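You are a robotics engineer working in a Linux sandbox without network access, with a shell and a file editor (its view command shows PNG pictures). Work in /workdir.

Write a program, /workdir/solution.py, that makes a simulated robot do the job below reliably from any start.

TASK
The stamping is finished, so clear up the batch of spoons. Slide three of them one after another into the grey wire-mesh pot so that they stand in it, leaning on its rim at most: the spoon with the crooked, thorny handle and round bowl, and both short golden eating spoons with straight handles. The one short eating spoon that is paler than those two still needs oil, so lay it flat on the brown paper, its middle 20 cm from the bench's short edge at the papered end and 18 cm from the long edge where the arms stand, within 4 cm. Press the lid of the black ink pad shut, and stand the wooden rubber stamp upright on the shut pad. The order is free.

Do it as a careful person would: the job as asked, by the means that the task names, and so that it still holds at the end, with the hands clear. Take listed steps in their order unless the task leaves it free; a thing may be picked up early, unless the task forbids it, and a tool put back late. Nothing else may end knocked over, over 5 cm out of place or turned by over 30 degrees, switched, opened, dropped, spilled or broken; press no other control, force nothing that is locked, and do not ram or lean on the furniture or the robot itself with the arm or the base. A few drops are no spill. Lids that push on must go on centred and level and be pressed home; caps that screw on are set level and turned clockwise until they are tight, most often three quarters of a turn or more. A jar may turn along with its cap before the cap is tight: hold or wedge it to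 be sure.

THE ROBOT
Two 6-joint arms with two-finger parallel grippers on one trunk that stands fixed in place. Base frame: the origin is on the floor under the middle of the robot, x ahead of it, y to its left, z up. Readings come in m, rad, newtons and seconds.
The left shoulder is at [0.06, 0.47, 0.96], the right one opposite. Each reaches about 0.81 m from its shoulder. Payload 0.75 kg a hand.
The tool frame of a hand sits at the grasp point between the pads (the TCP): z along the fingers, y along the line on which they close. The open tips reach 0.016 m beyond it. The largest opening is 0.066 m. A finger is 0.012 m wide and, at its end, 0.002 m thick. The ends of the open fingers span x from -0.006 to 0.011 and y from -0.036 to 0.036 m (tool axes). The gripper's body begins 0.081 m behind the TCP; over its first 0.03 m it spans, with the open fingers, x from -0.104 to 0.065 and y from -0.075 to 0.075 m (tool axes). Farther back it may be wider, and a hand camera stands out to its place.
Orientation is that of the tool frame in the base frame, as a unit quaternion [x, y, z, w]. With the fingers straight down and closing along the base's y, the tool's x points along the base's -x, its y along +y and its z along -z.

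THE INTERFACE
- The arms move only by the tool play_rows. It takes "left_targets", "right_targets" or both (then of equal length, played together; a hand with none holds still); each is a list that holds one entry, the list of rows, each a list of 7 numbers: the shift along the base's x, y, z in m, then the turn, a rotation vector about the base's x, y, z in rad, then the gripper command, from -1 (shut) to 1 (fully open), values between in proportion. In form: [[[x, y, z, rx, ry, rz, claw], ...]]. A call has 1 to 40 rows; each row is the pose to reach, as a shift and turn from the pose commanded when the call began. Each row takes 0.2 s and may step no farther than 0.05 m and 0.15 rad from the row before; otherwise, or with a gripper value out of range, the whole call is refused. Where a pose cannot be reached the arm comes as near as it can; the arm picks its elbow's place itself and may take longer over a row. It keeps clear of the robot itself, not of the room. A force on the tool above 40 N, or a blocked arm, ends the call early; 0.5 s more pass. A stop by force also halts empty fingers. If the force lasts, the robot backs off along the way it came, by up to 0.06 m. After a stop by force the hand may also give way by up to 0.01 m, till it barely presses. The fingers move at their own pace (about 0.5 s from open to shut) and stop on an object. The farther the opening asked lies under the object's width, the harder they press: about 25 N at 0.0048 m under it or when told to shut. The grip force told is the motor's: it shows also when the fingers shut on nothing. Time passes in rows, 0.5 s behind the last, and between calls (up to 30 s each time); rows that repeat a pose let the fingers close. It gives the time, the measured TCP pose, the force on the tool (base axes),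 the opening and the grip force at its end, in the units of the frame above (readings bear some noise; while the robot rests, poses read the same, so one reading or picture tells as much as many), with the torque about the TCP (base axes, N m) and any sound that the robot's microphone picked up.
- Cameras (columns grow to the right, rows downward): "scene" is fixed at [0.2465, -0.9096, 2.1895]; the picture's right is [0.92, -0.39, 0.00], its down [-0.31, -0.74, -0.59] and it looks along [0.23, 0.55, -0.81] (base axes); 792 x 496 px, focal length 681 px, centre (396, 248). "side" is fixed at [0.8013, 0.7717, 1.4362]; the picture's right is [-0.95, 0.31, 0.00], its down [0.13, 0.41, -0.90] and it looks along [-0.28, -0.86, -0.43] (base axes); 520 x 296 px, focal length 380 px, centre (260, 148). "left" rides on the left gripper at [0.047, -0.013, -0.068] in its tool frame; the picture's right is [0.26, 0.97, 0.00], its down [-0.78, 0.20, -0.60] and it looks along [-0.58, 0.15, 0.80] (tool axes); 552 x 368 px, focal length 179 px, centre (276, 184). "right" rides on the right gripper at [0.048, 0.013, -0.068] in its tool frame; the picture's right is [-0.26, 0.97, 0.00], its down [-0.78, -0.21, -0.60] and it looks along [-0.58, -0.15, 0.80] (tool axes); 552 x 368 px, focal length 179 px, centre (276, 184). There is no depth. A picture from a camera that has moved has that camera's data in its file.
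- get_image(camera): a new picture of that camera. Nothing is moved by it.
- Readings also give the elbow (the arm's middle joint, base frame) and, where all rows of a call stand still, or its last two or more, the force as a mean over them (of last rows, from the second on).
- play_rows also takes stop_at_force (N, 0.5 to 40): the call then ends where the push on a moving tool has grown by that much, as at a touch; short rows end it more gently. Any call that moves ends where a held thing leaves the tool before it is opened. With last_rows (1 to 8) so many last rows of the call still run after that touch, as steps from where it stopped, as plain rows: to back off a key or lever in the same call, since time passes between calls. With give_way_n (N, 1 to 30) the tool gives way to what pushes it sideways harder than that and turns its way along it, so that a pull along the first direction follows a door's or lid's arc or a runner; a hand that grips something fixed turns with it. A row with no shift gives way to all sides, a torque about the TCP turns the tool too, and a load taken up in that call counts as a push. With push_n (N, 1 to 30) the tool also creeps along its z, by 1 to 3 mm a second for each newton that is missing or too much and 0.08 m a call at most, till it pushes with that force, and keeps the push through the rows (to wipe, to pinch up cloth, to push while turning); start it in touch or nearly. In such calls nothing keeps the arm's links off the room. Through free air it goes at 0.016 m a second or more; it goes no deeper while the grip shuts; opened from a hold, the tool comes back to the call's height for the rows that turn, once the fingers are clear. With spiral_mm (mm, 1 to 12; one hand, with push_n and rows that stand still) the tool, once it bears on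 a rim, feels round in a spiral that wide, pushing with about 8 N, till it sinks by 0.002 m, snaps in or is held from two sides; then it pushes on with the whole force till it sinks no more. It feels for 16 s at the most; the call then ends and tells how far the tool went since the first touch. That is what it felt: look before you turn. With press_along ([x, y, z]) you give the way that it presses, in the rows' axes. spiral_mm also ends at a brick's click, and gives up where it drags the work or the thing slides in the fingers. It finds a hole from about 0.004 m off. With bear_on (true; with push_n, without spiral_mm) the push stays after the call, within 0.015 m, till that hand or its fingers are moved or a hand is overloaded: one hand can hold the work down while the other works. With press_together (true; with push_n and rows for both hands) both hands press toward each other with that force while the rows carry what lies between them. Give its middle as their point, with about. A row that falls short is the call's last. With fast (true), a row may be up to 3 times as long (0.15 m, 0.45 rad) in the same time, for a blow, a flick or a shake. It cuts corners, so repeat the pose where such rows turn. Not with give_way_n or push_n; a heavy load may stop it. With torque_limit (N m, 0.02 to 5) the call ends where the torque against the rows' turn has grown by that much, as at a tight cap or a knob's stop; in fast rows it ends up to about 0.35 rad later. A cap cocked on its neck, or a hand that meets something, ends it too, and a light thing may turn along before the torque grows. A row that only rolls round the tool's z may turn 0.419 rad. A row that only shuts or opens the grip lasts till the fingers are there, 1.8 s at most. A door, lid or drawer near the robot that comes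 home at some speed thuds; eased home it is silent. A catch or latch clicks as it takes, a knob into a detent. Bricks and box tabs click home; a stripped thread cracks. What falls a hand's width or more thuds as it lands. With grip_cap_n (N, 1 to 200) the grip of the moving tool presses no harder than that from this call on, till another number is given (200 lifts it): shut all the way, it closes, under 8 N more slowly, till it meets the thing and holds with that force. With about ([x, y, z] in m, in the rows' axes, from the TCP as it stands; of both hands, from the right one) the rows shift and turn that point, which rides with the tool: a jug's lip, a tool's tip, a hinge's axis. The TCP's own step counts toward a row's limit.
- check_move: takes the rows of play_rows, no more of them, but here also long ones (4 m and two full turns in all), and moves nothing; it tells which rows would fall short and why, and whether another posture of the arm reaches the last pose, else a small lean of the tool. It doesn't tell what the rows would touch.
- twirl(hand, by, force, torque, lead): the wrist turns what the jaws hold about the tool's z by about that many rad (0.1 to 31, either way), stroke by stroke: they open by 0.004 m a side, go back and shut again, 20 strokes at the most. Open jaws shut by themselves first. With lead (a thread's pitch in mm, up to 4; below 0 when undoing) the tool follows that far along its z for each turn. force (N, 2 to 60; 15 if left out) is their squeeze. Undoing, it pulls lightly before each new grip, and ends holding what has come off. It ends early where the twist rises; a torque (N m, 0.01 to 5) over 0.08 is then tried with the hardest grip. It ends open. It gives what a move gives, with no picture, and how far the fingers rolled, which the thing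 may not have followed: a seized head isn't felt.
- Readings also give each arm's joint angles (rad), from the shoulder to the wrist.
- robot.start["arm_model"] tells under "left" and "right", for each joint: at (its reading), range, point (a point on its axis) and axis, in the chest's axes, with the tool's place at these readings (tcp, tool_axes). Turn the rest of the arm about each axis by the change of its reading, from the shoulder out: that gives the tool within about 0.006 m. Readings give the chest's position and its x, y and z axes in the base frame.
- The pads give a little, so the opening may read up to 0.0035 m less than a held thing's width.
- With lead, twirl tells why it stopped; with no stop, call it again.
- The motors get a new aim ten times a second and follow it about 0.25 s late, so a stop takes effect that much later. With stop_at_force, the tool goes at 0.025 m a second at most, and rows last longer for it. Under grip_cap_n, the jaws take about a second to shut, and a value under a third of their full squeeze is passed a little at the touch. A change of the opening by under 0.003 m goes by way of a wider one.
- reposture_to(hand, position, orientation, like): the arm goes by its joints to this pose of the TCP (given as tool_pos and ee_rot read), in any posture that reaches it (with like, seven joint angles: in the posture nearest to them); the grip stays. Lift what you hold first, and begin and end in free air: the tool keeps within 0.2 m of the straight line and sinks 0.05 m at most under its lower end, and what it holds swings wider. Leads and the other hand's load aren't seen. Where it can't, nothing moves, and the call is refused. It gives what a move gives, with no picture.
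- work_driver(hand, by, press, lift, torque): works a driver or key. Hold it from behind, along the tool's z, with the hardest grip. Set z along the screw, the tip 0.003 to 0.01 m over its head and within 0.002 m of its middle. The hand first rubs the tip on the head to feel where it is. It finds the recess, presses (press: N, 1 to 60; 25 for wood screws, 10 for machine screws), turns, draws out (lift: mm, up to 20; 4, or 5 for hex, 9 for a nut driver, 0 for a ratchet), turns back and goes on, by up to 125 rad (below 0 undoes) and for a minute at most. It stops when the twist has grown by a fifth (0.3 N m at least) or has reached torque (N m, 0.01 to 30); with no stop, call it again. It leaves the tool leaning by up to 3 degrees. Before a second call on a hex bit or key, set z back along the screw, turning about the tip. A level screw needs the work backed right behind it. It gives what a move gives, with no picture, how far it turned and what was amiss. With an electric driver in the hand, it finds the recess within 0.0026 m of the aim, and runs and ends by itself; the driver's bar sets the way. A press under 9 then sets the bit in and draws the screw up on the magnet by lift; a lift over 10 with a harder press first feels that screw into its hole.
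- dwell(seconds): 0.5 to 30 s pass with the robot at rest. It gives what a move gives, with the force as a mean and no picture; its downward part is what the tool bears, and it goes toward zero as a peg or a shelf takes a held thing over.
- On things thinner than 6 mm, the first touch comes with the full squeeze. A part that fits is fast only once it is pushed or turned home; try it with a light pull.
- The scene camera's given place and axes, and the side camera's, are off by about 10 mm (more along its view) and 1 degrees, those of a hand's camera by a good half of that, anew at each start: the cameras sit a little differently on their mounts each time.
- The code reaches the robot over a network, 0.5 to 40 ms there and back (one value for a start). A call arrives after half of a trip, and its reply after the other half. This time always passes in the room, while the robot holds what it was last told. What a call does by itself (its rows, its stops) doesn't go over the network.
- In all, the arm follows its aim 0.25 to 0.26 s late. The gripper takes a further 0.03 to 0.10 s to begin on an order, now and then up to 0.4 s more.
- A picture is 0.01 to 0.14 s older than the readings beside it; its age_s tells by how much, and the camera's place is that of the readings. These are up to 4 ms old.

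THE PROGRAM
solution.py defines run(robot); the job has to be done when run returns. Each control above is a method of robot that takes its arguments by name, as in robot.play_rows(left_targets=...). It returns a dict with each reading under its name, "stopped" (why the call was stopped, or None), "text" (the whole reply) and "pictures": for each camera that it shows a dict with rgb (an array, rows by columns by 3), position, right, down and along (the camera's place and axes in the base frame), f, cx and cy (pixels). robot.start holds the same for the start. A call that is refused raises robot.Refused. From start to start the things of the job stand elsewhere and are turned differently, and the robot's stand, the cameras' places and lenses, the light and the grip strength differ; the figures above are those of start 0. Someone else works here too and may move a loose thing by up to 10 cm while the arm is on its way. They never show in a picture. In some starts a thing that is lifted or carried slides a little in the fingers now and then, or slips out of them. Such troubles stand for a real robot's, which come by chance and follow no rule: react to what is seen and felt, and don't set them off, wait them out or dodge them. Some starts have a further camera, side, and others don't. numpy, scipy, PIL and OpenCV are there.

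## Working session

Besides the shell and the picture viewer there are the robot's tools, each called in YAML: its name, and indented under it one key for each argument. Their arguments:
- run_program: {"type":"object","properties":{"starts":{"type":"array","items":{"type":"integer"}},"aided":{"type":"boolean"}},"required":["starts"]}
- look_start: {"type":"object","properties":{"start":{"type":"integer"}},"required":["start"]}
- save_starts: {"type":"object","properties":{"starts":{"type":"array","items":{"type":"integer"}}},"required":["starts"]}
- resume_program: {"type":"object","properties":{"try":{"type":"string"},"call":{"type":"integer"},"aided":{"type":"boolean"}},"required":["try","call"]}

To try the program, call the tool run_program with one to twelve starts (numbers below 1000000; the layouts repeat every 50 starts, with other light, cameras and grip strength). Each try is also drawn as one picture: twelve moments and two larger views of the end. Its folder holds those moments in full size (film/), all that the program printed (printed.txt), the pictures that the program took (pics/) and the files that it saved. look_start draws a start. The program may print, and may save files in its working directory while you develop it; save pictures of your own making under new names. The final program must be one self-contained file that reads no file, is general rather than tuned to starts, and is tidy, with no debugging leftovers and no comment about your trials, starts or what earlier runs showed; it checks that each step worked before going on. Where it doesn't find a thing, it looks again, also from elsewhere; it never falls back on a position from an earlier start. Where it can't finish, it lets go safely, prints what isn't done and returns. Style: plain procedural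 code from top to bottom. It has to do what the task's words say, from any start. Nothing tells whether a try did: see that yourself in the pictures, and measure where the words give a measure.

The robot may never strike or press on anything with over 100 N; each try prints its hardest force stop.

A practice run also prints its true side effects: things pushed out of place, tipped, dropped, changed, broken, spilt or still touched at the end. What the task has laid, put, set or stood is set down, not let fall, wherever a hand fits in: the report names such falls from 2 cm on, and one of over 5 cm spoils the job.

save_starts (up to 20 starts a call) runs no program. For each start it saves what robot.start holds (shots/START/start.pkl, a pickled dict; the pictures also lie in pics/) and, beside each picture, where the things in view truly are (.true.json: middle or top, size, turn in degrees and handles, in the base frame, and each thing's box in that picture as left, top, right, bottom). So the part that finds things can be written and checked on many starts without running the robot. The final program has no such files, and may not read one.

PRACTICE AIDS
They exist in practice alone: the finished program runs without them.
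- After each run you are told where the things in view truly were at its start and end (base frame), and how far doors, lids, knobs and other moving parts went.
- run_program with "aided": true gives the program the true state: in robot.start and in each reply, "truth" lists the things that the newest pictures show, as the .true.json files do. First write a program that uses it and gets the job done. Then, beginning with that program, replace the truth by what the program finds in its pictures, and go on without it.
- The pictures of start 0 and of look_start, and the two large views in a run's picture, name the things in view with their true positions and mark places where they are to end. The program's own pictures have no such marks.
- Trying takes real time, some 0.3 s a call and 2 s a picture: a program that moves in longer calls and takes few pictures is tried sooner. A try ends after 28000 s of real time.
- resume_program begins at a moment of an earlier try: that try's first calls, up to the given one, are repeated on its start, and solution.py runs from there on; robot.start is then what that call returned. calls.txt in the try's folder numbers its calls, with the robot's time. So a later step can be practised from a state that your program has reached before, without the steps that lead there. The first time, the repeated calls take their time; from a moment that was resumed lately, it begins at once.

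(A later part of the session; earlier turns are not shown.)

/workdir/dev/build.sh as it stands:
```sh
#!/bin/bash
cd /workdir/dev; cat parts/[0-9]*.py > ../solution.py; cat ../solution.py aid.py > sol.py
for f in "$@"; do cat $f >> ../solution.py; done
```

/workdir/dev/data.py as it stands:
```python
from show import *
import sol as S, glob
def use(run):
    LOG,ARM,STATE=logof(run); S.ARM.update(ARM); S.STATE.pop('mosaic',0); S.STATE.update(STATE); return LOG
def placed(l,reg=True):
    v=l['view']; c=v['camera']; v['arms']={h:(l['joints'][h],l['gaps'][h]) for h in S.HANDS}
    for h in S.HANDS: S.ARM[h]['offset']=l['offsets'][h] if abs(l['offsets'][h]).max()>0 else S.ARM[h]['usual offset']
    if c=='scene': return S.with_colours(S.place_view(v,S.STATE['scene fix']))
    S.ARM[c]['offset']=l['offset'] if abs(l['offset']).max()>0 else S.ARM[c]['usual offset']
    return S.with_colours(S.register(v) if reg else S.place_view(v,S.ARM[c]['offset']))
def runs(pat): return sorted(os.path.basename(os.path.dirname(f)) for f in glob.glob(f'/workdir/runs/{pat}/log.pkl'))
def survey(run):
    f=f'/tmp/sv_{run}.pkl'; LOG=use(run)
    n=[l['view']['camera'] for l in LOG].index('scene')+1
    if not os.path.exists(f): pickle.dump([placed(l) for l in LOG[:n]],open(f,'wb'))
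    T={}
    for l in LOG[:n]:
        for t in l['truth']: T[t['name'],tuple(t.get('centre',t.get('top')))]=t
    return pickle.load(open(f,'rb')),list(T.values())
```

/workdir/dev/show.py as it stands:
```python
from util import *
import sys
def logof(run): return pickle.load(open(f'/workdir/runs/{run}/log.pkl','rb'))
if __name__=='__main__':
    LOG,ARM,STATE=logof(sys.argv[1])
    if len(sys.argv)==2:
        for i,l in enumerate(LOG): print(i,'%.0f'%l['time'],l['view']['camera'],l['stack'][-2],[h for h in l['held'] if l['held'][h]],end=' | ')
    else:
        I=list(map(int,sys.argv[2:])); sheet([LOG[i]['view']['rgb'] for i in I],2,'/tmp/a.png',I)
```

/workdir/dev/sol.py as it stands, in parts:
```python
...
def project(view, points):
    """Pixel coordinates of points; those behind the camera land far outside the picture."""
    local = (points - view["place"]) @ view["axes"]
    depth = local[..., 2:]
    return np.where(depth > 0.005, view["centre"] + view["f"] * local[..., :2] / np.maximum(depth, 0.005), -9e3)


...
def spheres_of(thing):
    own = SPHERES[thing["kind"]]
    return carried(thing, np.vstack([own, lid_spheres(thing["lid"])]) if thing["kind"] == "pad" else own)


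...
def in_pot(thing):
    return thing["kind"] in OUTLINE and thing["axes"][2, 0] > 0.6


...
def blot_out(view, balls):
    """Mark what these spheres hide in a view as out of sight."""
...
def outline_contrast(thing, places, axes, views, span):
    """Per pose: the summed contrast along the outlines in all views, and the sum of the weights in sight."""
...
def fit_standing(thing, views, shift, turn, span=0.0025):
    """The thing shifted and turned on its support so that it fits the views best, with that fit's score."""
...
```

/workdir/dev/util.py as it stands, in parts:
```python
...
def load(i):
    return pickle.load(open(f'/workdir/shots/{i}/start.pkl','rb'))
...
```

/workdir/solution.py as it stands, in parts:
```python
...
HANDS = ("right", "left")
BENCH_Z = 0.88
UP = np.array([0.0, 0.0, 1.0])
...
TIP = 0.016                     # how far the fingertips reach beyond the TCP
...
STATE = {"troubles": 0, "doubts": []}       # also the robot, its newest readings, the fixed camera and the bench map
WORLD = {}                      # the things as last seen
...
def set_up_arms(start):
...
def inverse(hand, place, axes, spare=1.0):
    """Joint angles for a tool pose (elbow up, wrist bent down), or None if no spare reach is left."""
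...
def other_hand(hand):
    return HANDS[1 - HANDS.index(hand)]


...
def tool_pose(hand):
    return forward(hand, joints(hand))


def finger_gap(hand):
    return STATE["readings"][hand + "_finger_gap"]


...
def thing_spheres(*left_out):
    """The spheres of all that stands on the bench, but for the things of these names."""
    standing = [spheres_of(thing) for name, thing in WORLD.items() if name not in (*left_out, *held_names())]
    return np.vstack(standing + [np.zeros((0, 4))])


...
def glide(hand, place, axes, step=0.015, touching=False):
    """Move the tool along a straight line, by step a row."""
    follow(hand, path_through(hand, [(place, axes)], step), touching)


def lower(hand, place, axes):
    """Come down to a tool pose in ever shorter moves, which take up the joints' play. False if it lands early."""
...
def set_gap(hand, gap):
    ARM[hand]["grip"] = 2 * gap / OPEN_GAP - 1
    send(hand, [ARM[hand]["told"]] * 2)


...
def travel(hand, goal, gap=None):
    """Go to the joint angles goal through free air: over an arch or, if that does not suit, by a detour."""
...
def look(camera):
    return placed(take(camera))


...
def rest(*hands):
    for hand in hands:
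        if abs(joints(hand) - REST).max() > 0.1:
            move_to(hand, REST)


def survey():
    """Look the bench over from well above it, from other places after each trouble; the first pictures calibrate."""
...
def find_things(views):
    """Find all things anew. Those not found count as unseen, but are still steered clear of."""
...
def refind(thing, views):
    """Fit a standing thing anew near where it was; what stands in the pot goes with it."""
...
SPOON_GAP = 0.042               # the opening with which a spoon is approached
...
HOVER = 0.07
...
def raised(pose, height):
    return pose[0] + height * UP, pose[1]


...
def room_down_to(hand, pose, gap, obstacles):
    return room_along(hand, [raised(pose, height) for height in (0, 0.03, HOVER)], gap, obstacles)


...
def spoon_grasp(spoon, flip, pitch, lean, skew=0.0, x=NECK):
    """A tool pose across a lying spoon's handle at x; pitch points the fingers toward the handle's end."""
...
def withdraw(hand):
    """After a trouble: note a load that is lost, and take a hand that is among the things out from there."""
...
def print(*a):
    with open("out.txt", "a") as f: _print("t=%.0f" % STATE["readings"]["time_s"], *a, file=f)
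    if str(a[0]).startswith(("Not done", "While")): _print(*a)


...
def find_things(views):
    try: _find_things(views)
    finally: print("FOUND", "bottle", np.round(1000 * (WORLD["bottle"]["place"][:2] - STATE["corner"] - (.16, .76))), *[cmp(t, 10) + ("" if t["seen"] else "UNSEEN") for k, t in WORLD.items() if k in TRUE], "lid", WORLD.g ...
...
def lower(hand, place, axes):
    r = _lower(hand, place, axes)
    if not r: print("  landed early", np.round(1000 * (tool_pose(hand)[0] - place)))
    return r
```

View /tmp/a.png

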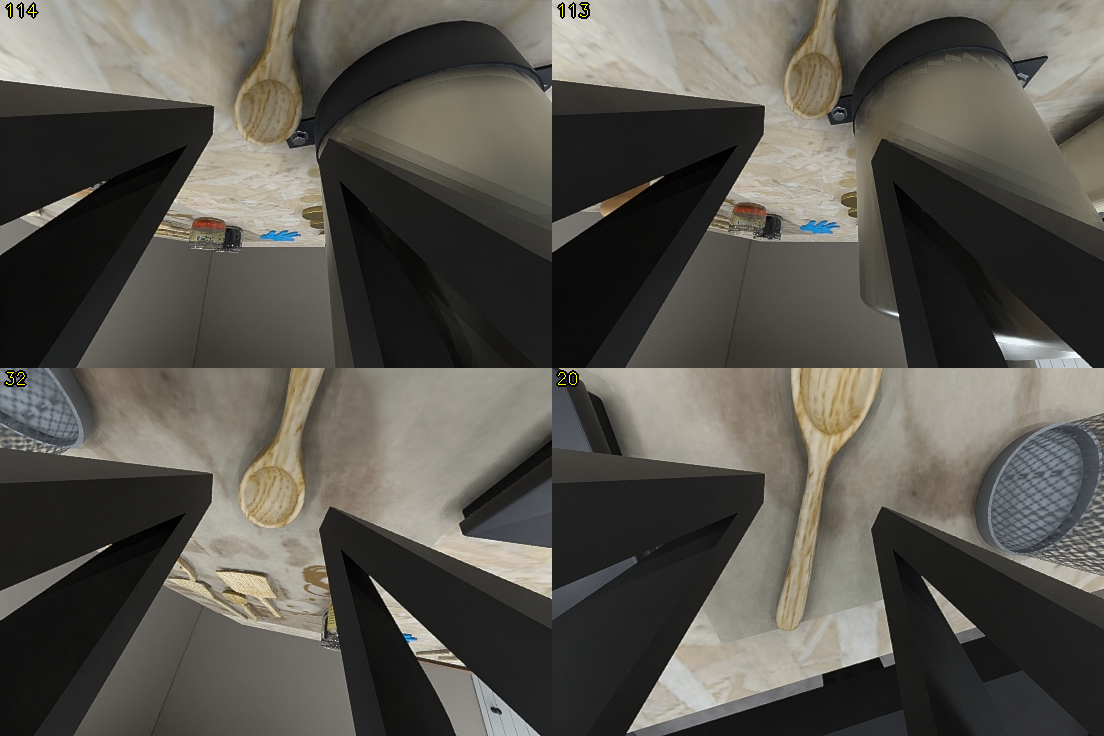

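```bash
cd /workdir/dev; cat > /tmp/probe.py <<'E'


CLEAR = [0.003]
def off_bench(place, axes):
    tips = place + np.array(list(itertools.product((-0.001, 0.0085), (-0.014, 0.014), [TIP]))) @ axes.T
    return place + max(BENCH_Z + CLEAR[0] - tips[:, 2].min(), 0) * UP, axes
def tipz(hand, y=None):
    place, axes = tool_pose(hand); y = y or finger_gap(hand) / 2
    z = (place + np.array(list(itertools.product((-0.001, 0.0085), (-y, y), [TIP]))) @ axes.T)[:, 2].reshape(2, 2).min(0) - BENCH_Z
    return np.round(1000 * np.sort(z), 1)
def run(robot):
    STATE["robot"], STATE["readings"] = robot, robot.start
    set_up_arms(robot.start)
    find_things(survey())
    G = sorted([WORLD["golden spoon"], WORLD["other golden spoon"]], key=lambda t: t["place"][1])
    for hand, sp in zip(HANDS, G):
        rest(other_hand(hand))
        for pitch, lean in ((0, 0), (-0.5, 0), (-0.5, 0.1), (0.4, 0)):
            CLEAR[0] = 0.003
            flip = max((-1, 1), key=lambda f: room_down_to(hand, spoon_grasp(sp, f, pitch, lean), SPOON_GAP, thing_spheres(sp["name"])))
            if room_down_to(hand, spoon_grasp(sp, flip, pitch, lean), SPOON_GAP, thing_spheres(sp["name"])) < 0.004: continue
            try:
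                travel(hand, inverse(hand, *raised(spoon_grasp(sp, flip, pitch, lean), HOVER), 0.0), SPOON_GAP)
                out = []
                for c in (-0.004, 0.003, 0.0045, 0.006, 0.0075):
                    CLEAR[0] = c
                    glide(hand, *raised(spoon_grasp(sp, flip, pitch, lean), 0.037))
                    refind(sp, [look(hand)])
                    g = spoon_grasp(sp, flip, pitch, lean)
                    if c < 0:
                        lower(hand, *raised(g, 0.008))
                        zs = []
                        for k in range(5):
                            glide(hand, *raised(g, 0.006 - 0.003 * k), 0.005, touching=True); zs.append(float(tipz(hand)[0]))
                        out.append("contact %s" % zs)
                        continue
                    lower(hand, *g); z = tipz(hand, 0.0105)
                    set_gap(hand, 0); g1 = finger_gap(hand); z2 = tipz(hand, 0.0105)
                    try:
                        glide(hand, *raised(g, 0.02)); glide(hand, *raised(g, 0.008)); g2 = finger_gap(hand)
                    except Trouble: g2 = 0
                    glide(hand, *raised(g, 0.002), touching=True)
                    set_gap(hand, SPOON_GAP)
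                    out.append("%s>%s %.1f %.1f" % (z, z2, g1 * 1000, g2 * 1000))
                    if g2 < 0.003: break
                glide(hand, *raised(g, HOVER))
            except Trouble as e:
                out.append(str(e)); withdraw(hand)
            print(hand, flip, pitch, lean, *out, sep=" | ")
E
cat parts/[0-9]*.py /tmp/probe.py > ../solution.py; grep -E "Looking|PLAN|FOUND" ../runs/030_start30/out.txt | cut -c1-250 | tail -12; sed -n '/t=2[3-7]/p' ../runs/030_start30/out.txt | cut -c1-200
```

```text
t=51 FOUND bottle [ 1. -1.] pad 0.58[1 2 0] pot 0.35[3 -2 0] stam 0.58[3 2 0] thor 0.63[0 1 0] gold 0.83[0 -0 0] othe 0.67[2 -0 0] pale 0.79[0 -0 0] lid 1.7500000000000002
t=51 PLAN pad left  room 14 [-0.   -1.88  0.24  0.13]
t=105 PLAN golden spoon right  room 16 [-0.48  0.22 -0.07]
t=158 PLAN other golden spoon left  room 7 [-0.28 -0.41  0.1 ]
t=212 PLAN thorn spoon right  room 7 [ 0.25  0.27 -0.14]
t=270 Looking again: the thorn spoon did not go down into the pot
t=330 FOUND bottle [ 1. -1.] pad 0.45[0 1 0] pot 0.26[0 0 0] stam 0.58[2 1 0] thor 0.67[13 -43 -258 t0/54] gold 0.50[4 -4 -4 t57/64] othe 0.44[3 -5 1 t63/56] pale 0.76[0 -0 0] lid 0.0
t=376 PLAN pale spoon right  room 21 [-0.83  0.27 -0.06]
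t=407 PLAN stamp left  room 46 [-0.2   0.    1.17]
t=493 FOUND bottle [ 1. -1.] pad 0.45[1 1 0] pot 0.41[-2 4 -0] stam 0.63[2 2 0] thor 0.55[-3 1 -2 t83/77] gold 0.55[1 -3 -3 t89/63] othe 0.55[-0 1 -2 t67/55] pale 0.76[-1 -1 0]UNSEEN lid 0.0
t=493 Looking again: what is left to do is out of sight or out of reach
t=556 FOUND bottle [ 1. -1.] pad 0.44[1 1 0] pot 0.30[-1 -2 -0] stam 0.69[2 3 0] thor 0.57[-1 0 -2 t83/77] gold 0.64[2 1 2 t61/63] othe 0.48[-0 1 -0 t72/55] pale 0.58[-0 -1 0] lid 0.0
t=260   held thor 0.66[-1 1 4 t68/71] [0.67 0.66] moved 3 mm 5 deg gap 8
t=260   fit pot 0.38[2 3 0]
t=268   fit pot 0.46[2 2 -2 t0/3] stays
t=270 Looking again: the thorn spoon did not go down into the pot
```

run_program:
  starts: [32,34]
  aided: true

```text
start 32: the program ran to its end; ended at 289 s after 232 calls; force stops 0; side effects: none; picture: runs/031_start32/film.png
truly, at the start (base frame, m): round thorn spoon middle [0.631, -0.17, 0.889], turned 162.0 degrees; brush pot top [0.446, -0.135, 0.884], turned -72.0 degrees; finished eating spoon middle [0.475, 0.013, 0.886], turned -25.0 degrees; finished eating spoon middle [0.54, -0.26, 0.886], turned 0.0 degrees; sanded eating spoon middle [0.54, -0.32, 0.886], turned 0.0 degrees; papered oiling area top [0.78, -0.12, 0.88], turned 90.0 degrees; ink pad lid middle [0.499, 0.184, 0.923], turned to 101.1 degrees (shut 0.0, open 180.0); rubber stamp middle [0.369, 0.287, 0.919], turned -99.0 degrees; ink pad middle [0.491, 0.135, 0.887], turned -9.0 degrees; oil pump middle [0.525, 0.4, 1.074], slid to -0.0 (shut 0.0, open 0.013); brush pot middle [0.446, -0.135, 0.929], turned -72.0 degrees
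truly, at the end (base frame, m): round thorn spoon middle [0.636, -0.168, 0.889], turned 163.0 degrees; brush pot top [0.45, -0.136, 0.884], turned -72.0 degrees; finished eating spoon middle [0.481, 0.008, 0.886], turned -35.0 degrees; finished eating spoon middle [0.567, -0.225, 0.886], turned -19.0 degrees; sanded eating spoon middle [0.548, -0.32, 0.886], turned 1.0 degrees; papered oiling area top [0.78, -0.12, 0.88], turned 90.0 degrees; ink pad lid middle [0.499, 0.186, 0.923], turned to 102.4 degrees (shut 0.0, open 180.0); rubber stamp middle [0.369, 0.287, 0.919], turned -99.0 degrees; ink pad middle [0.492, 0.135, 0.887], turned -8.0 degrees; brush pot middle [0.45, -0.136, 0.929], turned -72.0 degrees; oil jar middle [0.738, 0.078, 0.912], turned 53.0 degrees; square spatula middle [0.798, -0.077, 0.887], turned -176.0 degrees; oil-stained kraft paper middle [0.783, -0.135, 0.88]; wadded black rag middle [0.833, 0.074, 0.911]; rag jar middle [0.833, 0.074, 0.912], turned 77.0 degrees; oil pump middle [0.525, 0.4, 1.074], slid to -0.0 (shut 0.0, open 0.013)
truly, parts that move: ink pad lid turns from 0 (shut) to 180 (open) degrees: 101.1 at the start, 101.1 to 102.4 on the way, 102.4 at the end; oil pump slides from 0 (shut) to 13 (open) mm: -0 at the start, -0 to -0 on the way, -0 at the end
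right | 1 | 0 | 0 | contact [3.5, 3.0, 3.0, 3.3, 3.7] | [2.9 2.9]>[2.6 2.6] 21.0 21.0 | [5.3 5.3]>[2.9 3. ] 20.6 20.6 | [5.4 5.5]>[4.8 4.9] 21.7 21.7 | [6.2 6.2]>[6.1 6.1] 20.4 20.4
right | -1 | -0.5 | 0 | contact [3.4, 2.7, 3.1, 3.1, 2.6] | [2.  2.2]>[2.2 2.3] 21.8 21.7 | [4.5 4.6]>[2.6 2.7] 22.1 21.6 | [5.1 5.1]>[4.6 4.7] 22.5 22.5 | [8.1 8.2]>[7.8 7.9] 19.1 0.2
right | 1 | -0.5 | 0.1 | contact [3.7, 3.7, 3.1, 2.9, 3.4] | [5. 7.]>[3.9 6. ] 20.9 20.9 | [5.8 7.9]>[5.4 7.5] 21.1 21.1 | [7.6 9.7]>[7.4 9.4] 19.9 19.7 | the golden spoon is not seen where it should be
left | -1 | -0.5 | 0 | contact [2.7, 4.8, -0.7, -0.8, -8.0] | [2.4 2.4]>[0.9 0.9] 18.6 0.0
left | 1 | -0.5 | 0.1 | contact [5.3, -1.6, -1.7, -1.3, -5.4] | [4.2 6.4]>[2.8 5. ] 0.2 0.2

start 34: the program ran to its end; ended at 269 s after 198 calls; force stops 0; side effects: none; picture: runs/031_start34/film.png
truly, at the start (base frame, m): round thorn spoon middle [0.581, -0.12, 0.889], turned 162.0 degrees; brush pot top [0.374, -0.038, 0.884], turned -177.0 degrees; finished eating spoon middle [0.521, 0.107, 0.886], turned 14.0 degrees; finished eating spoon middle [0.49, -0.21, 0.886], turned 0.0 degrees; sanded eating spoon middle [0.49, -0.27, 0.886], turned 0.0 degrees; papered oiling area top [0.73, -0.07, 0.88], turned 90.0 degrees; ink pad lid middle [0.396, 0.155, 0.924], turned to 100.5 degrees (shut 0.0, open 180.0); rubber stamp middle [0.38, 0.343, 0.919], turned 103.0 degrees; ink pad middle [0.348, 0.166, 0.887], turned -104.0 degrees; brush pot middle [0.374, -0.038, 0.929], turned -177.0 degrees; oil pump middle [0.475, 0.45, 1.074], slid to -0.0 (shut 0.0, open 0.013); oil jar middle [0.687, 0.125, 0.912], turned 52.0 degrees
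truly, at the end (base frame, m): round thorn spoon middle [0.581, -0.12, 0.889], turned 162.0 degrees; brush pot top [0.374, -0.038, 0.884], turned -177.0 degrees; finished eating spoon middle [0.537, 0.082, 0.886], turned 19.0 degrees; finished eating spoon middle [0.56, -0.212, 0.886], turned -6.0 degrees; sanded eating spoon middle [0.491, -0.27, 0.886], turned 0.0 degrees; papered oiling area top [0.73, -0.07, 0.88], turned 90.0 degrees; ink pad lid middle [0.397, 0.154, 0.923], turned to 101.8 degrees (shut 0.0, open 180.0); rubber stamp middle [0.38, 0.343, 0.919], turned 103.0 degrees; ink pad middle [0.348, 0.166, 0.887], turned -103.0 degrees; oil jar middle [0.687, 0.125, 0.912], turned 52.0 degrees; brush pot middle [0.374, -0.038, 0.929], turned -177.0 degrees; square spatula middle [0.745, -0.031, 0.887], turned -176.0 degrees; wadded black rag middle [0.782, 0.12, 0.911]; rag jar middle [0.782, 0.12, 0.912], turned 76.0 degrees; oil-stained kraft paper middle [0.729, -0.088, 0.88]; oil jar lid middle [0.675, 0.385, 0.885], turned 90.0 degrees
truly, parts that move: ink pad lid turns from 0 (shut) to 180 (open) degrees: 100.5 at the start, 100.5 to 101.8 on the way, 101.8 at the end; oil pump slides from 0 (shut) to 13 (open) mm: -0 at the start, -0 to -0 on the way, -0 at the end
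right | 1 | 0 | 0 | contact [1.8, 0.7, 0.9, 1.4, 0.8] | [3.1 3.2]>[6.1 6.2] 21.5 21.5 | [3.8 3.9]>[3.6 3.7] 21.4 21.4 | [6.2 6.2]>[5.1 5.2] 21.0 21.0 | [6.3 6.3]>[5.3 5.5] 20.8 20.8
right | -1 | -0.5 | 0 | contact [1.8, 1.9, 1.2, 1.7, 1.7] | [3.3 3.4]>[1.9 1.9] 22.2 22.2 | [3.9 4.1]>[3.3 3.5] 21.9 21.9 | [5.6 5.6]>[5.9 6. ] 12.1 12.1 | [6.7 6.8]>[9.5 9.6] 0.0 0.0
right | 1 | -0.5 | 0.1 | the golden spoon is not seen where it should be
left | -1 | -0.5 | 0 | contact [3.8, 1.9, 2.1, 2.6, 1.7] | [3.1 3.2]>[1.5 1.5] 21.9 21.9 | [2.6 2.6]>[3.4 3.4] 21.5 21.5 | [9. 9.]>[17.7 18. ] 0.0 0.0
left | 1 | -0.5 | 0.1 | the left arm cannot reach its goal
```

```bash
cd /workdir/dev; ./build.sh; cat > /tmp/e.py <<'E'
from data import *
import cv2
LOG=use('030_start30')
ends=[i for i,l in enumerate(LOG) if l['stack'][-2]=='work' and l['view']['camera']=='scene']; e=ends[2]
W=LOG[e]['world']; sp=W['pale spoon']; tiles=[]; V=[]
for i in range(e-9,e+1):
    v=placed(LOG[i]); V.append(v); im=v['rgb'].copy(); im[v['colours'][...,3]<0.5]//=2; im[v['colours'][...,3]<0.5,2]=200
    print(i,np.round(S.outline_contrast(sp,sp['place'][None],sp['axes'][None],[v],0.0025),1).ravel())
    c=S.project(v,sp['place']).astype(int); 
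    M=np.array([[2,0,125-2*c[0]],[0,2,125-2*c[1]]],float); t=cv2.warpAffine(im,M,(250,250))
    for p in S.project(v,S.spheres_of(sp)[::3,:3]): cv2.circle(t,tuple(int(x) for x in M@np.r_[p-0.5,1]),1,(255,0,0),-1)
    tiles.append(t)
print(S.fit_standing(sp,V,.02,.2)['score'])
B=np.vstack([S.spheres_of(t) for t in W.values() if S.in_pot(t) or t['kind']=='pot'])
for m in (0,0.004,0.008): print(m,S.fit_standing(sp,[S.blot_out(v,B+(0,0,0,m)) for v in V],.02,.2)['score'])
cv2.imwrite('/tmp/a.png',np.vstack([np.hstack(tiles[:5]),np.hstack(tiles[5:])])[...,::-1])
E
python3 - < /tmp/e.py
```

```text
77 [ 9.3 11.5]
78 [ 2.7 12.8]
79 [ 0.4 17.4]
80 [6.1 7.8]
81 [0.8 1.1]
82 [ 1.9 11.8]
83 [2.8 4.1]
84 [2.7 4. ]
85 [0. 0.]
86 [ 6.8 10. ]
0.4144022864329221
0 0.643399179321374
0.004 0.6597176417518776
0.008 0.6786655922696843
```

View /tmp/a.png

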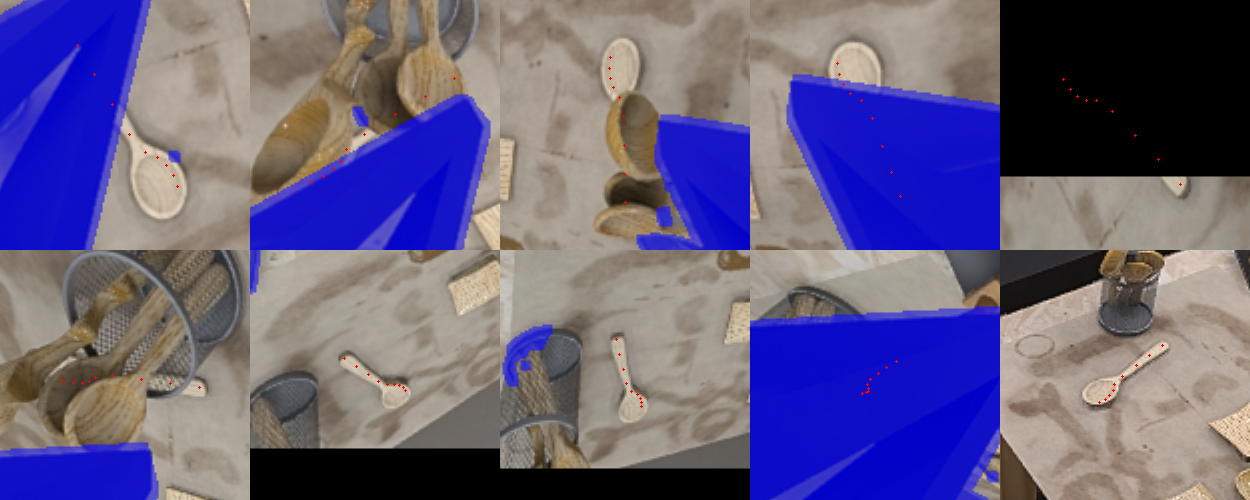

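```bash
cd /workdir/dev; cat > /tmp/e.py <<'E'
import pickle,numpy as np,glob
np.set_printoptions(linewidth=200,suppress=True)
for f in sorted(glob.glob('/workdir/runs/0[23]*/moves.pkl')):
    M=pickle.load(open(f,'rb')); r=f.split('/')[-2]
    if len(M[0])!=7: continue
    seq=[]
    for t,h,miss,sag,st,gap,tr in M:
        if st[0]=='slide_into_pot' and st[1]=='glide':
            P=[x for x in tr or [] if x['name']=='brush pot' and 'centre' in x]
            seq.append('%.0f'%(1000*miss[2])+('(t%d)'%P[0]['tilt'] if P and P[0]['tilt'] else '')); last=P[0]['centre'] if P else last
            if len(seq)==1: first=last
        elif seq:
            print(r,int(t),h,*seq,'pot moved %.0f'%(1000*np.hypot(*np.subtract(last,first)[:2]))); seq=[]
E
python3 /tmp/e.py; python3 show.py 030_start30 | tr '|' '\n' | grep -E " 2[56][0-9] " | tr '\n' '|'
```

```text
027_start25 200 right -7 6 7 6 6 4 pot moved 0
027_start25 349 left -5 3 3 2 2 1 pot moved 0
027_start25 512 left 4 -0 0 -2 -1 -2 pot moved 0
027_start26 409 left -1 1 2 1 1 -2 pot moved 0
027_start26 557 left 3 1 1 2 0 -0 pot moved 1
027_start26 763 right -2 -0 4 3 4 0 pot moved 0
027_start31 460 left -1 0 1 -1 -1 -1 pot moved 0
 41 260 left line_up ['right'] | 42 260 right line_up ['right'] | 43 260 scene line_up ['right'] | 44 268 left side_views ['right'] | 45 268 scene side_views ['right'] |
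```

```bash
cd /workdir/dev; sed -i "s/if st\[0\]=='slide_into_pot' and st\[1\]=='glide':/if 'slide_into_pot' in st and 'glide' in st and 'line_up' not in st:/; s/0\[23\]\*/030*/" /tmp/e.py; python3 /tmp/e.py;  python3 show.py 030_start30 41 42 44 45
```

```text
030_start30 149 left 2 -4 -4 -3 -3 -2 pot moved 0
030_start30 202 right 2 -0 -0 1 1 -5 pot moved 0
030_start30 272 right 1 -1 0 -1 10(t3) 0 pot moved 23
030_start30 372 left -2 1 0 1 1 3 pot moved 1
030_start32 424 left 1 -2 -1 -1 -1 -0 pot moved 1
030_start32 513 left 1 -1 -0 -0 -1 -1 pot moved 1
030_start33 250 right -6 0 6 4 6 1 pot moved 1
030_start33 301 left 1 -2 -4 -2 -3 -4 pot moved 0
030_start33 361 left -3 0 2 2 3 2 pot moved 0
030_start34 150 left 0 -0 1 0 -0 -1 pot moved 0
030_start34 207 right -7 3 6 6 8 -1 pot moved 0
030_start34 270 left -0 -1 1 -0 -1 0 pot moved 1
```

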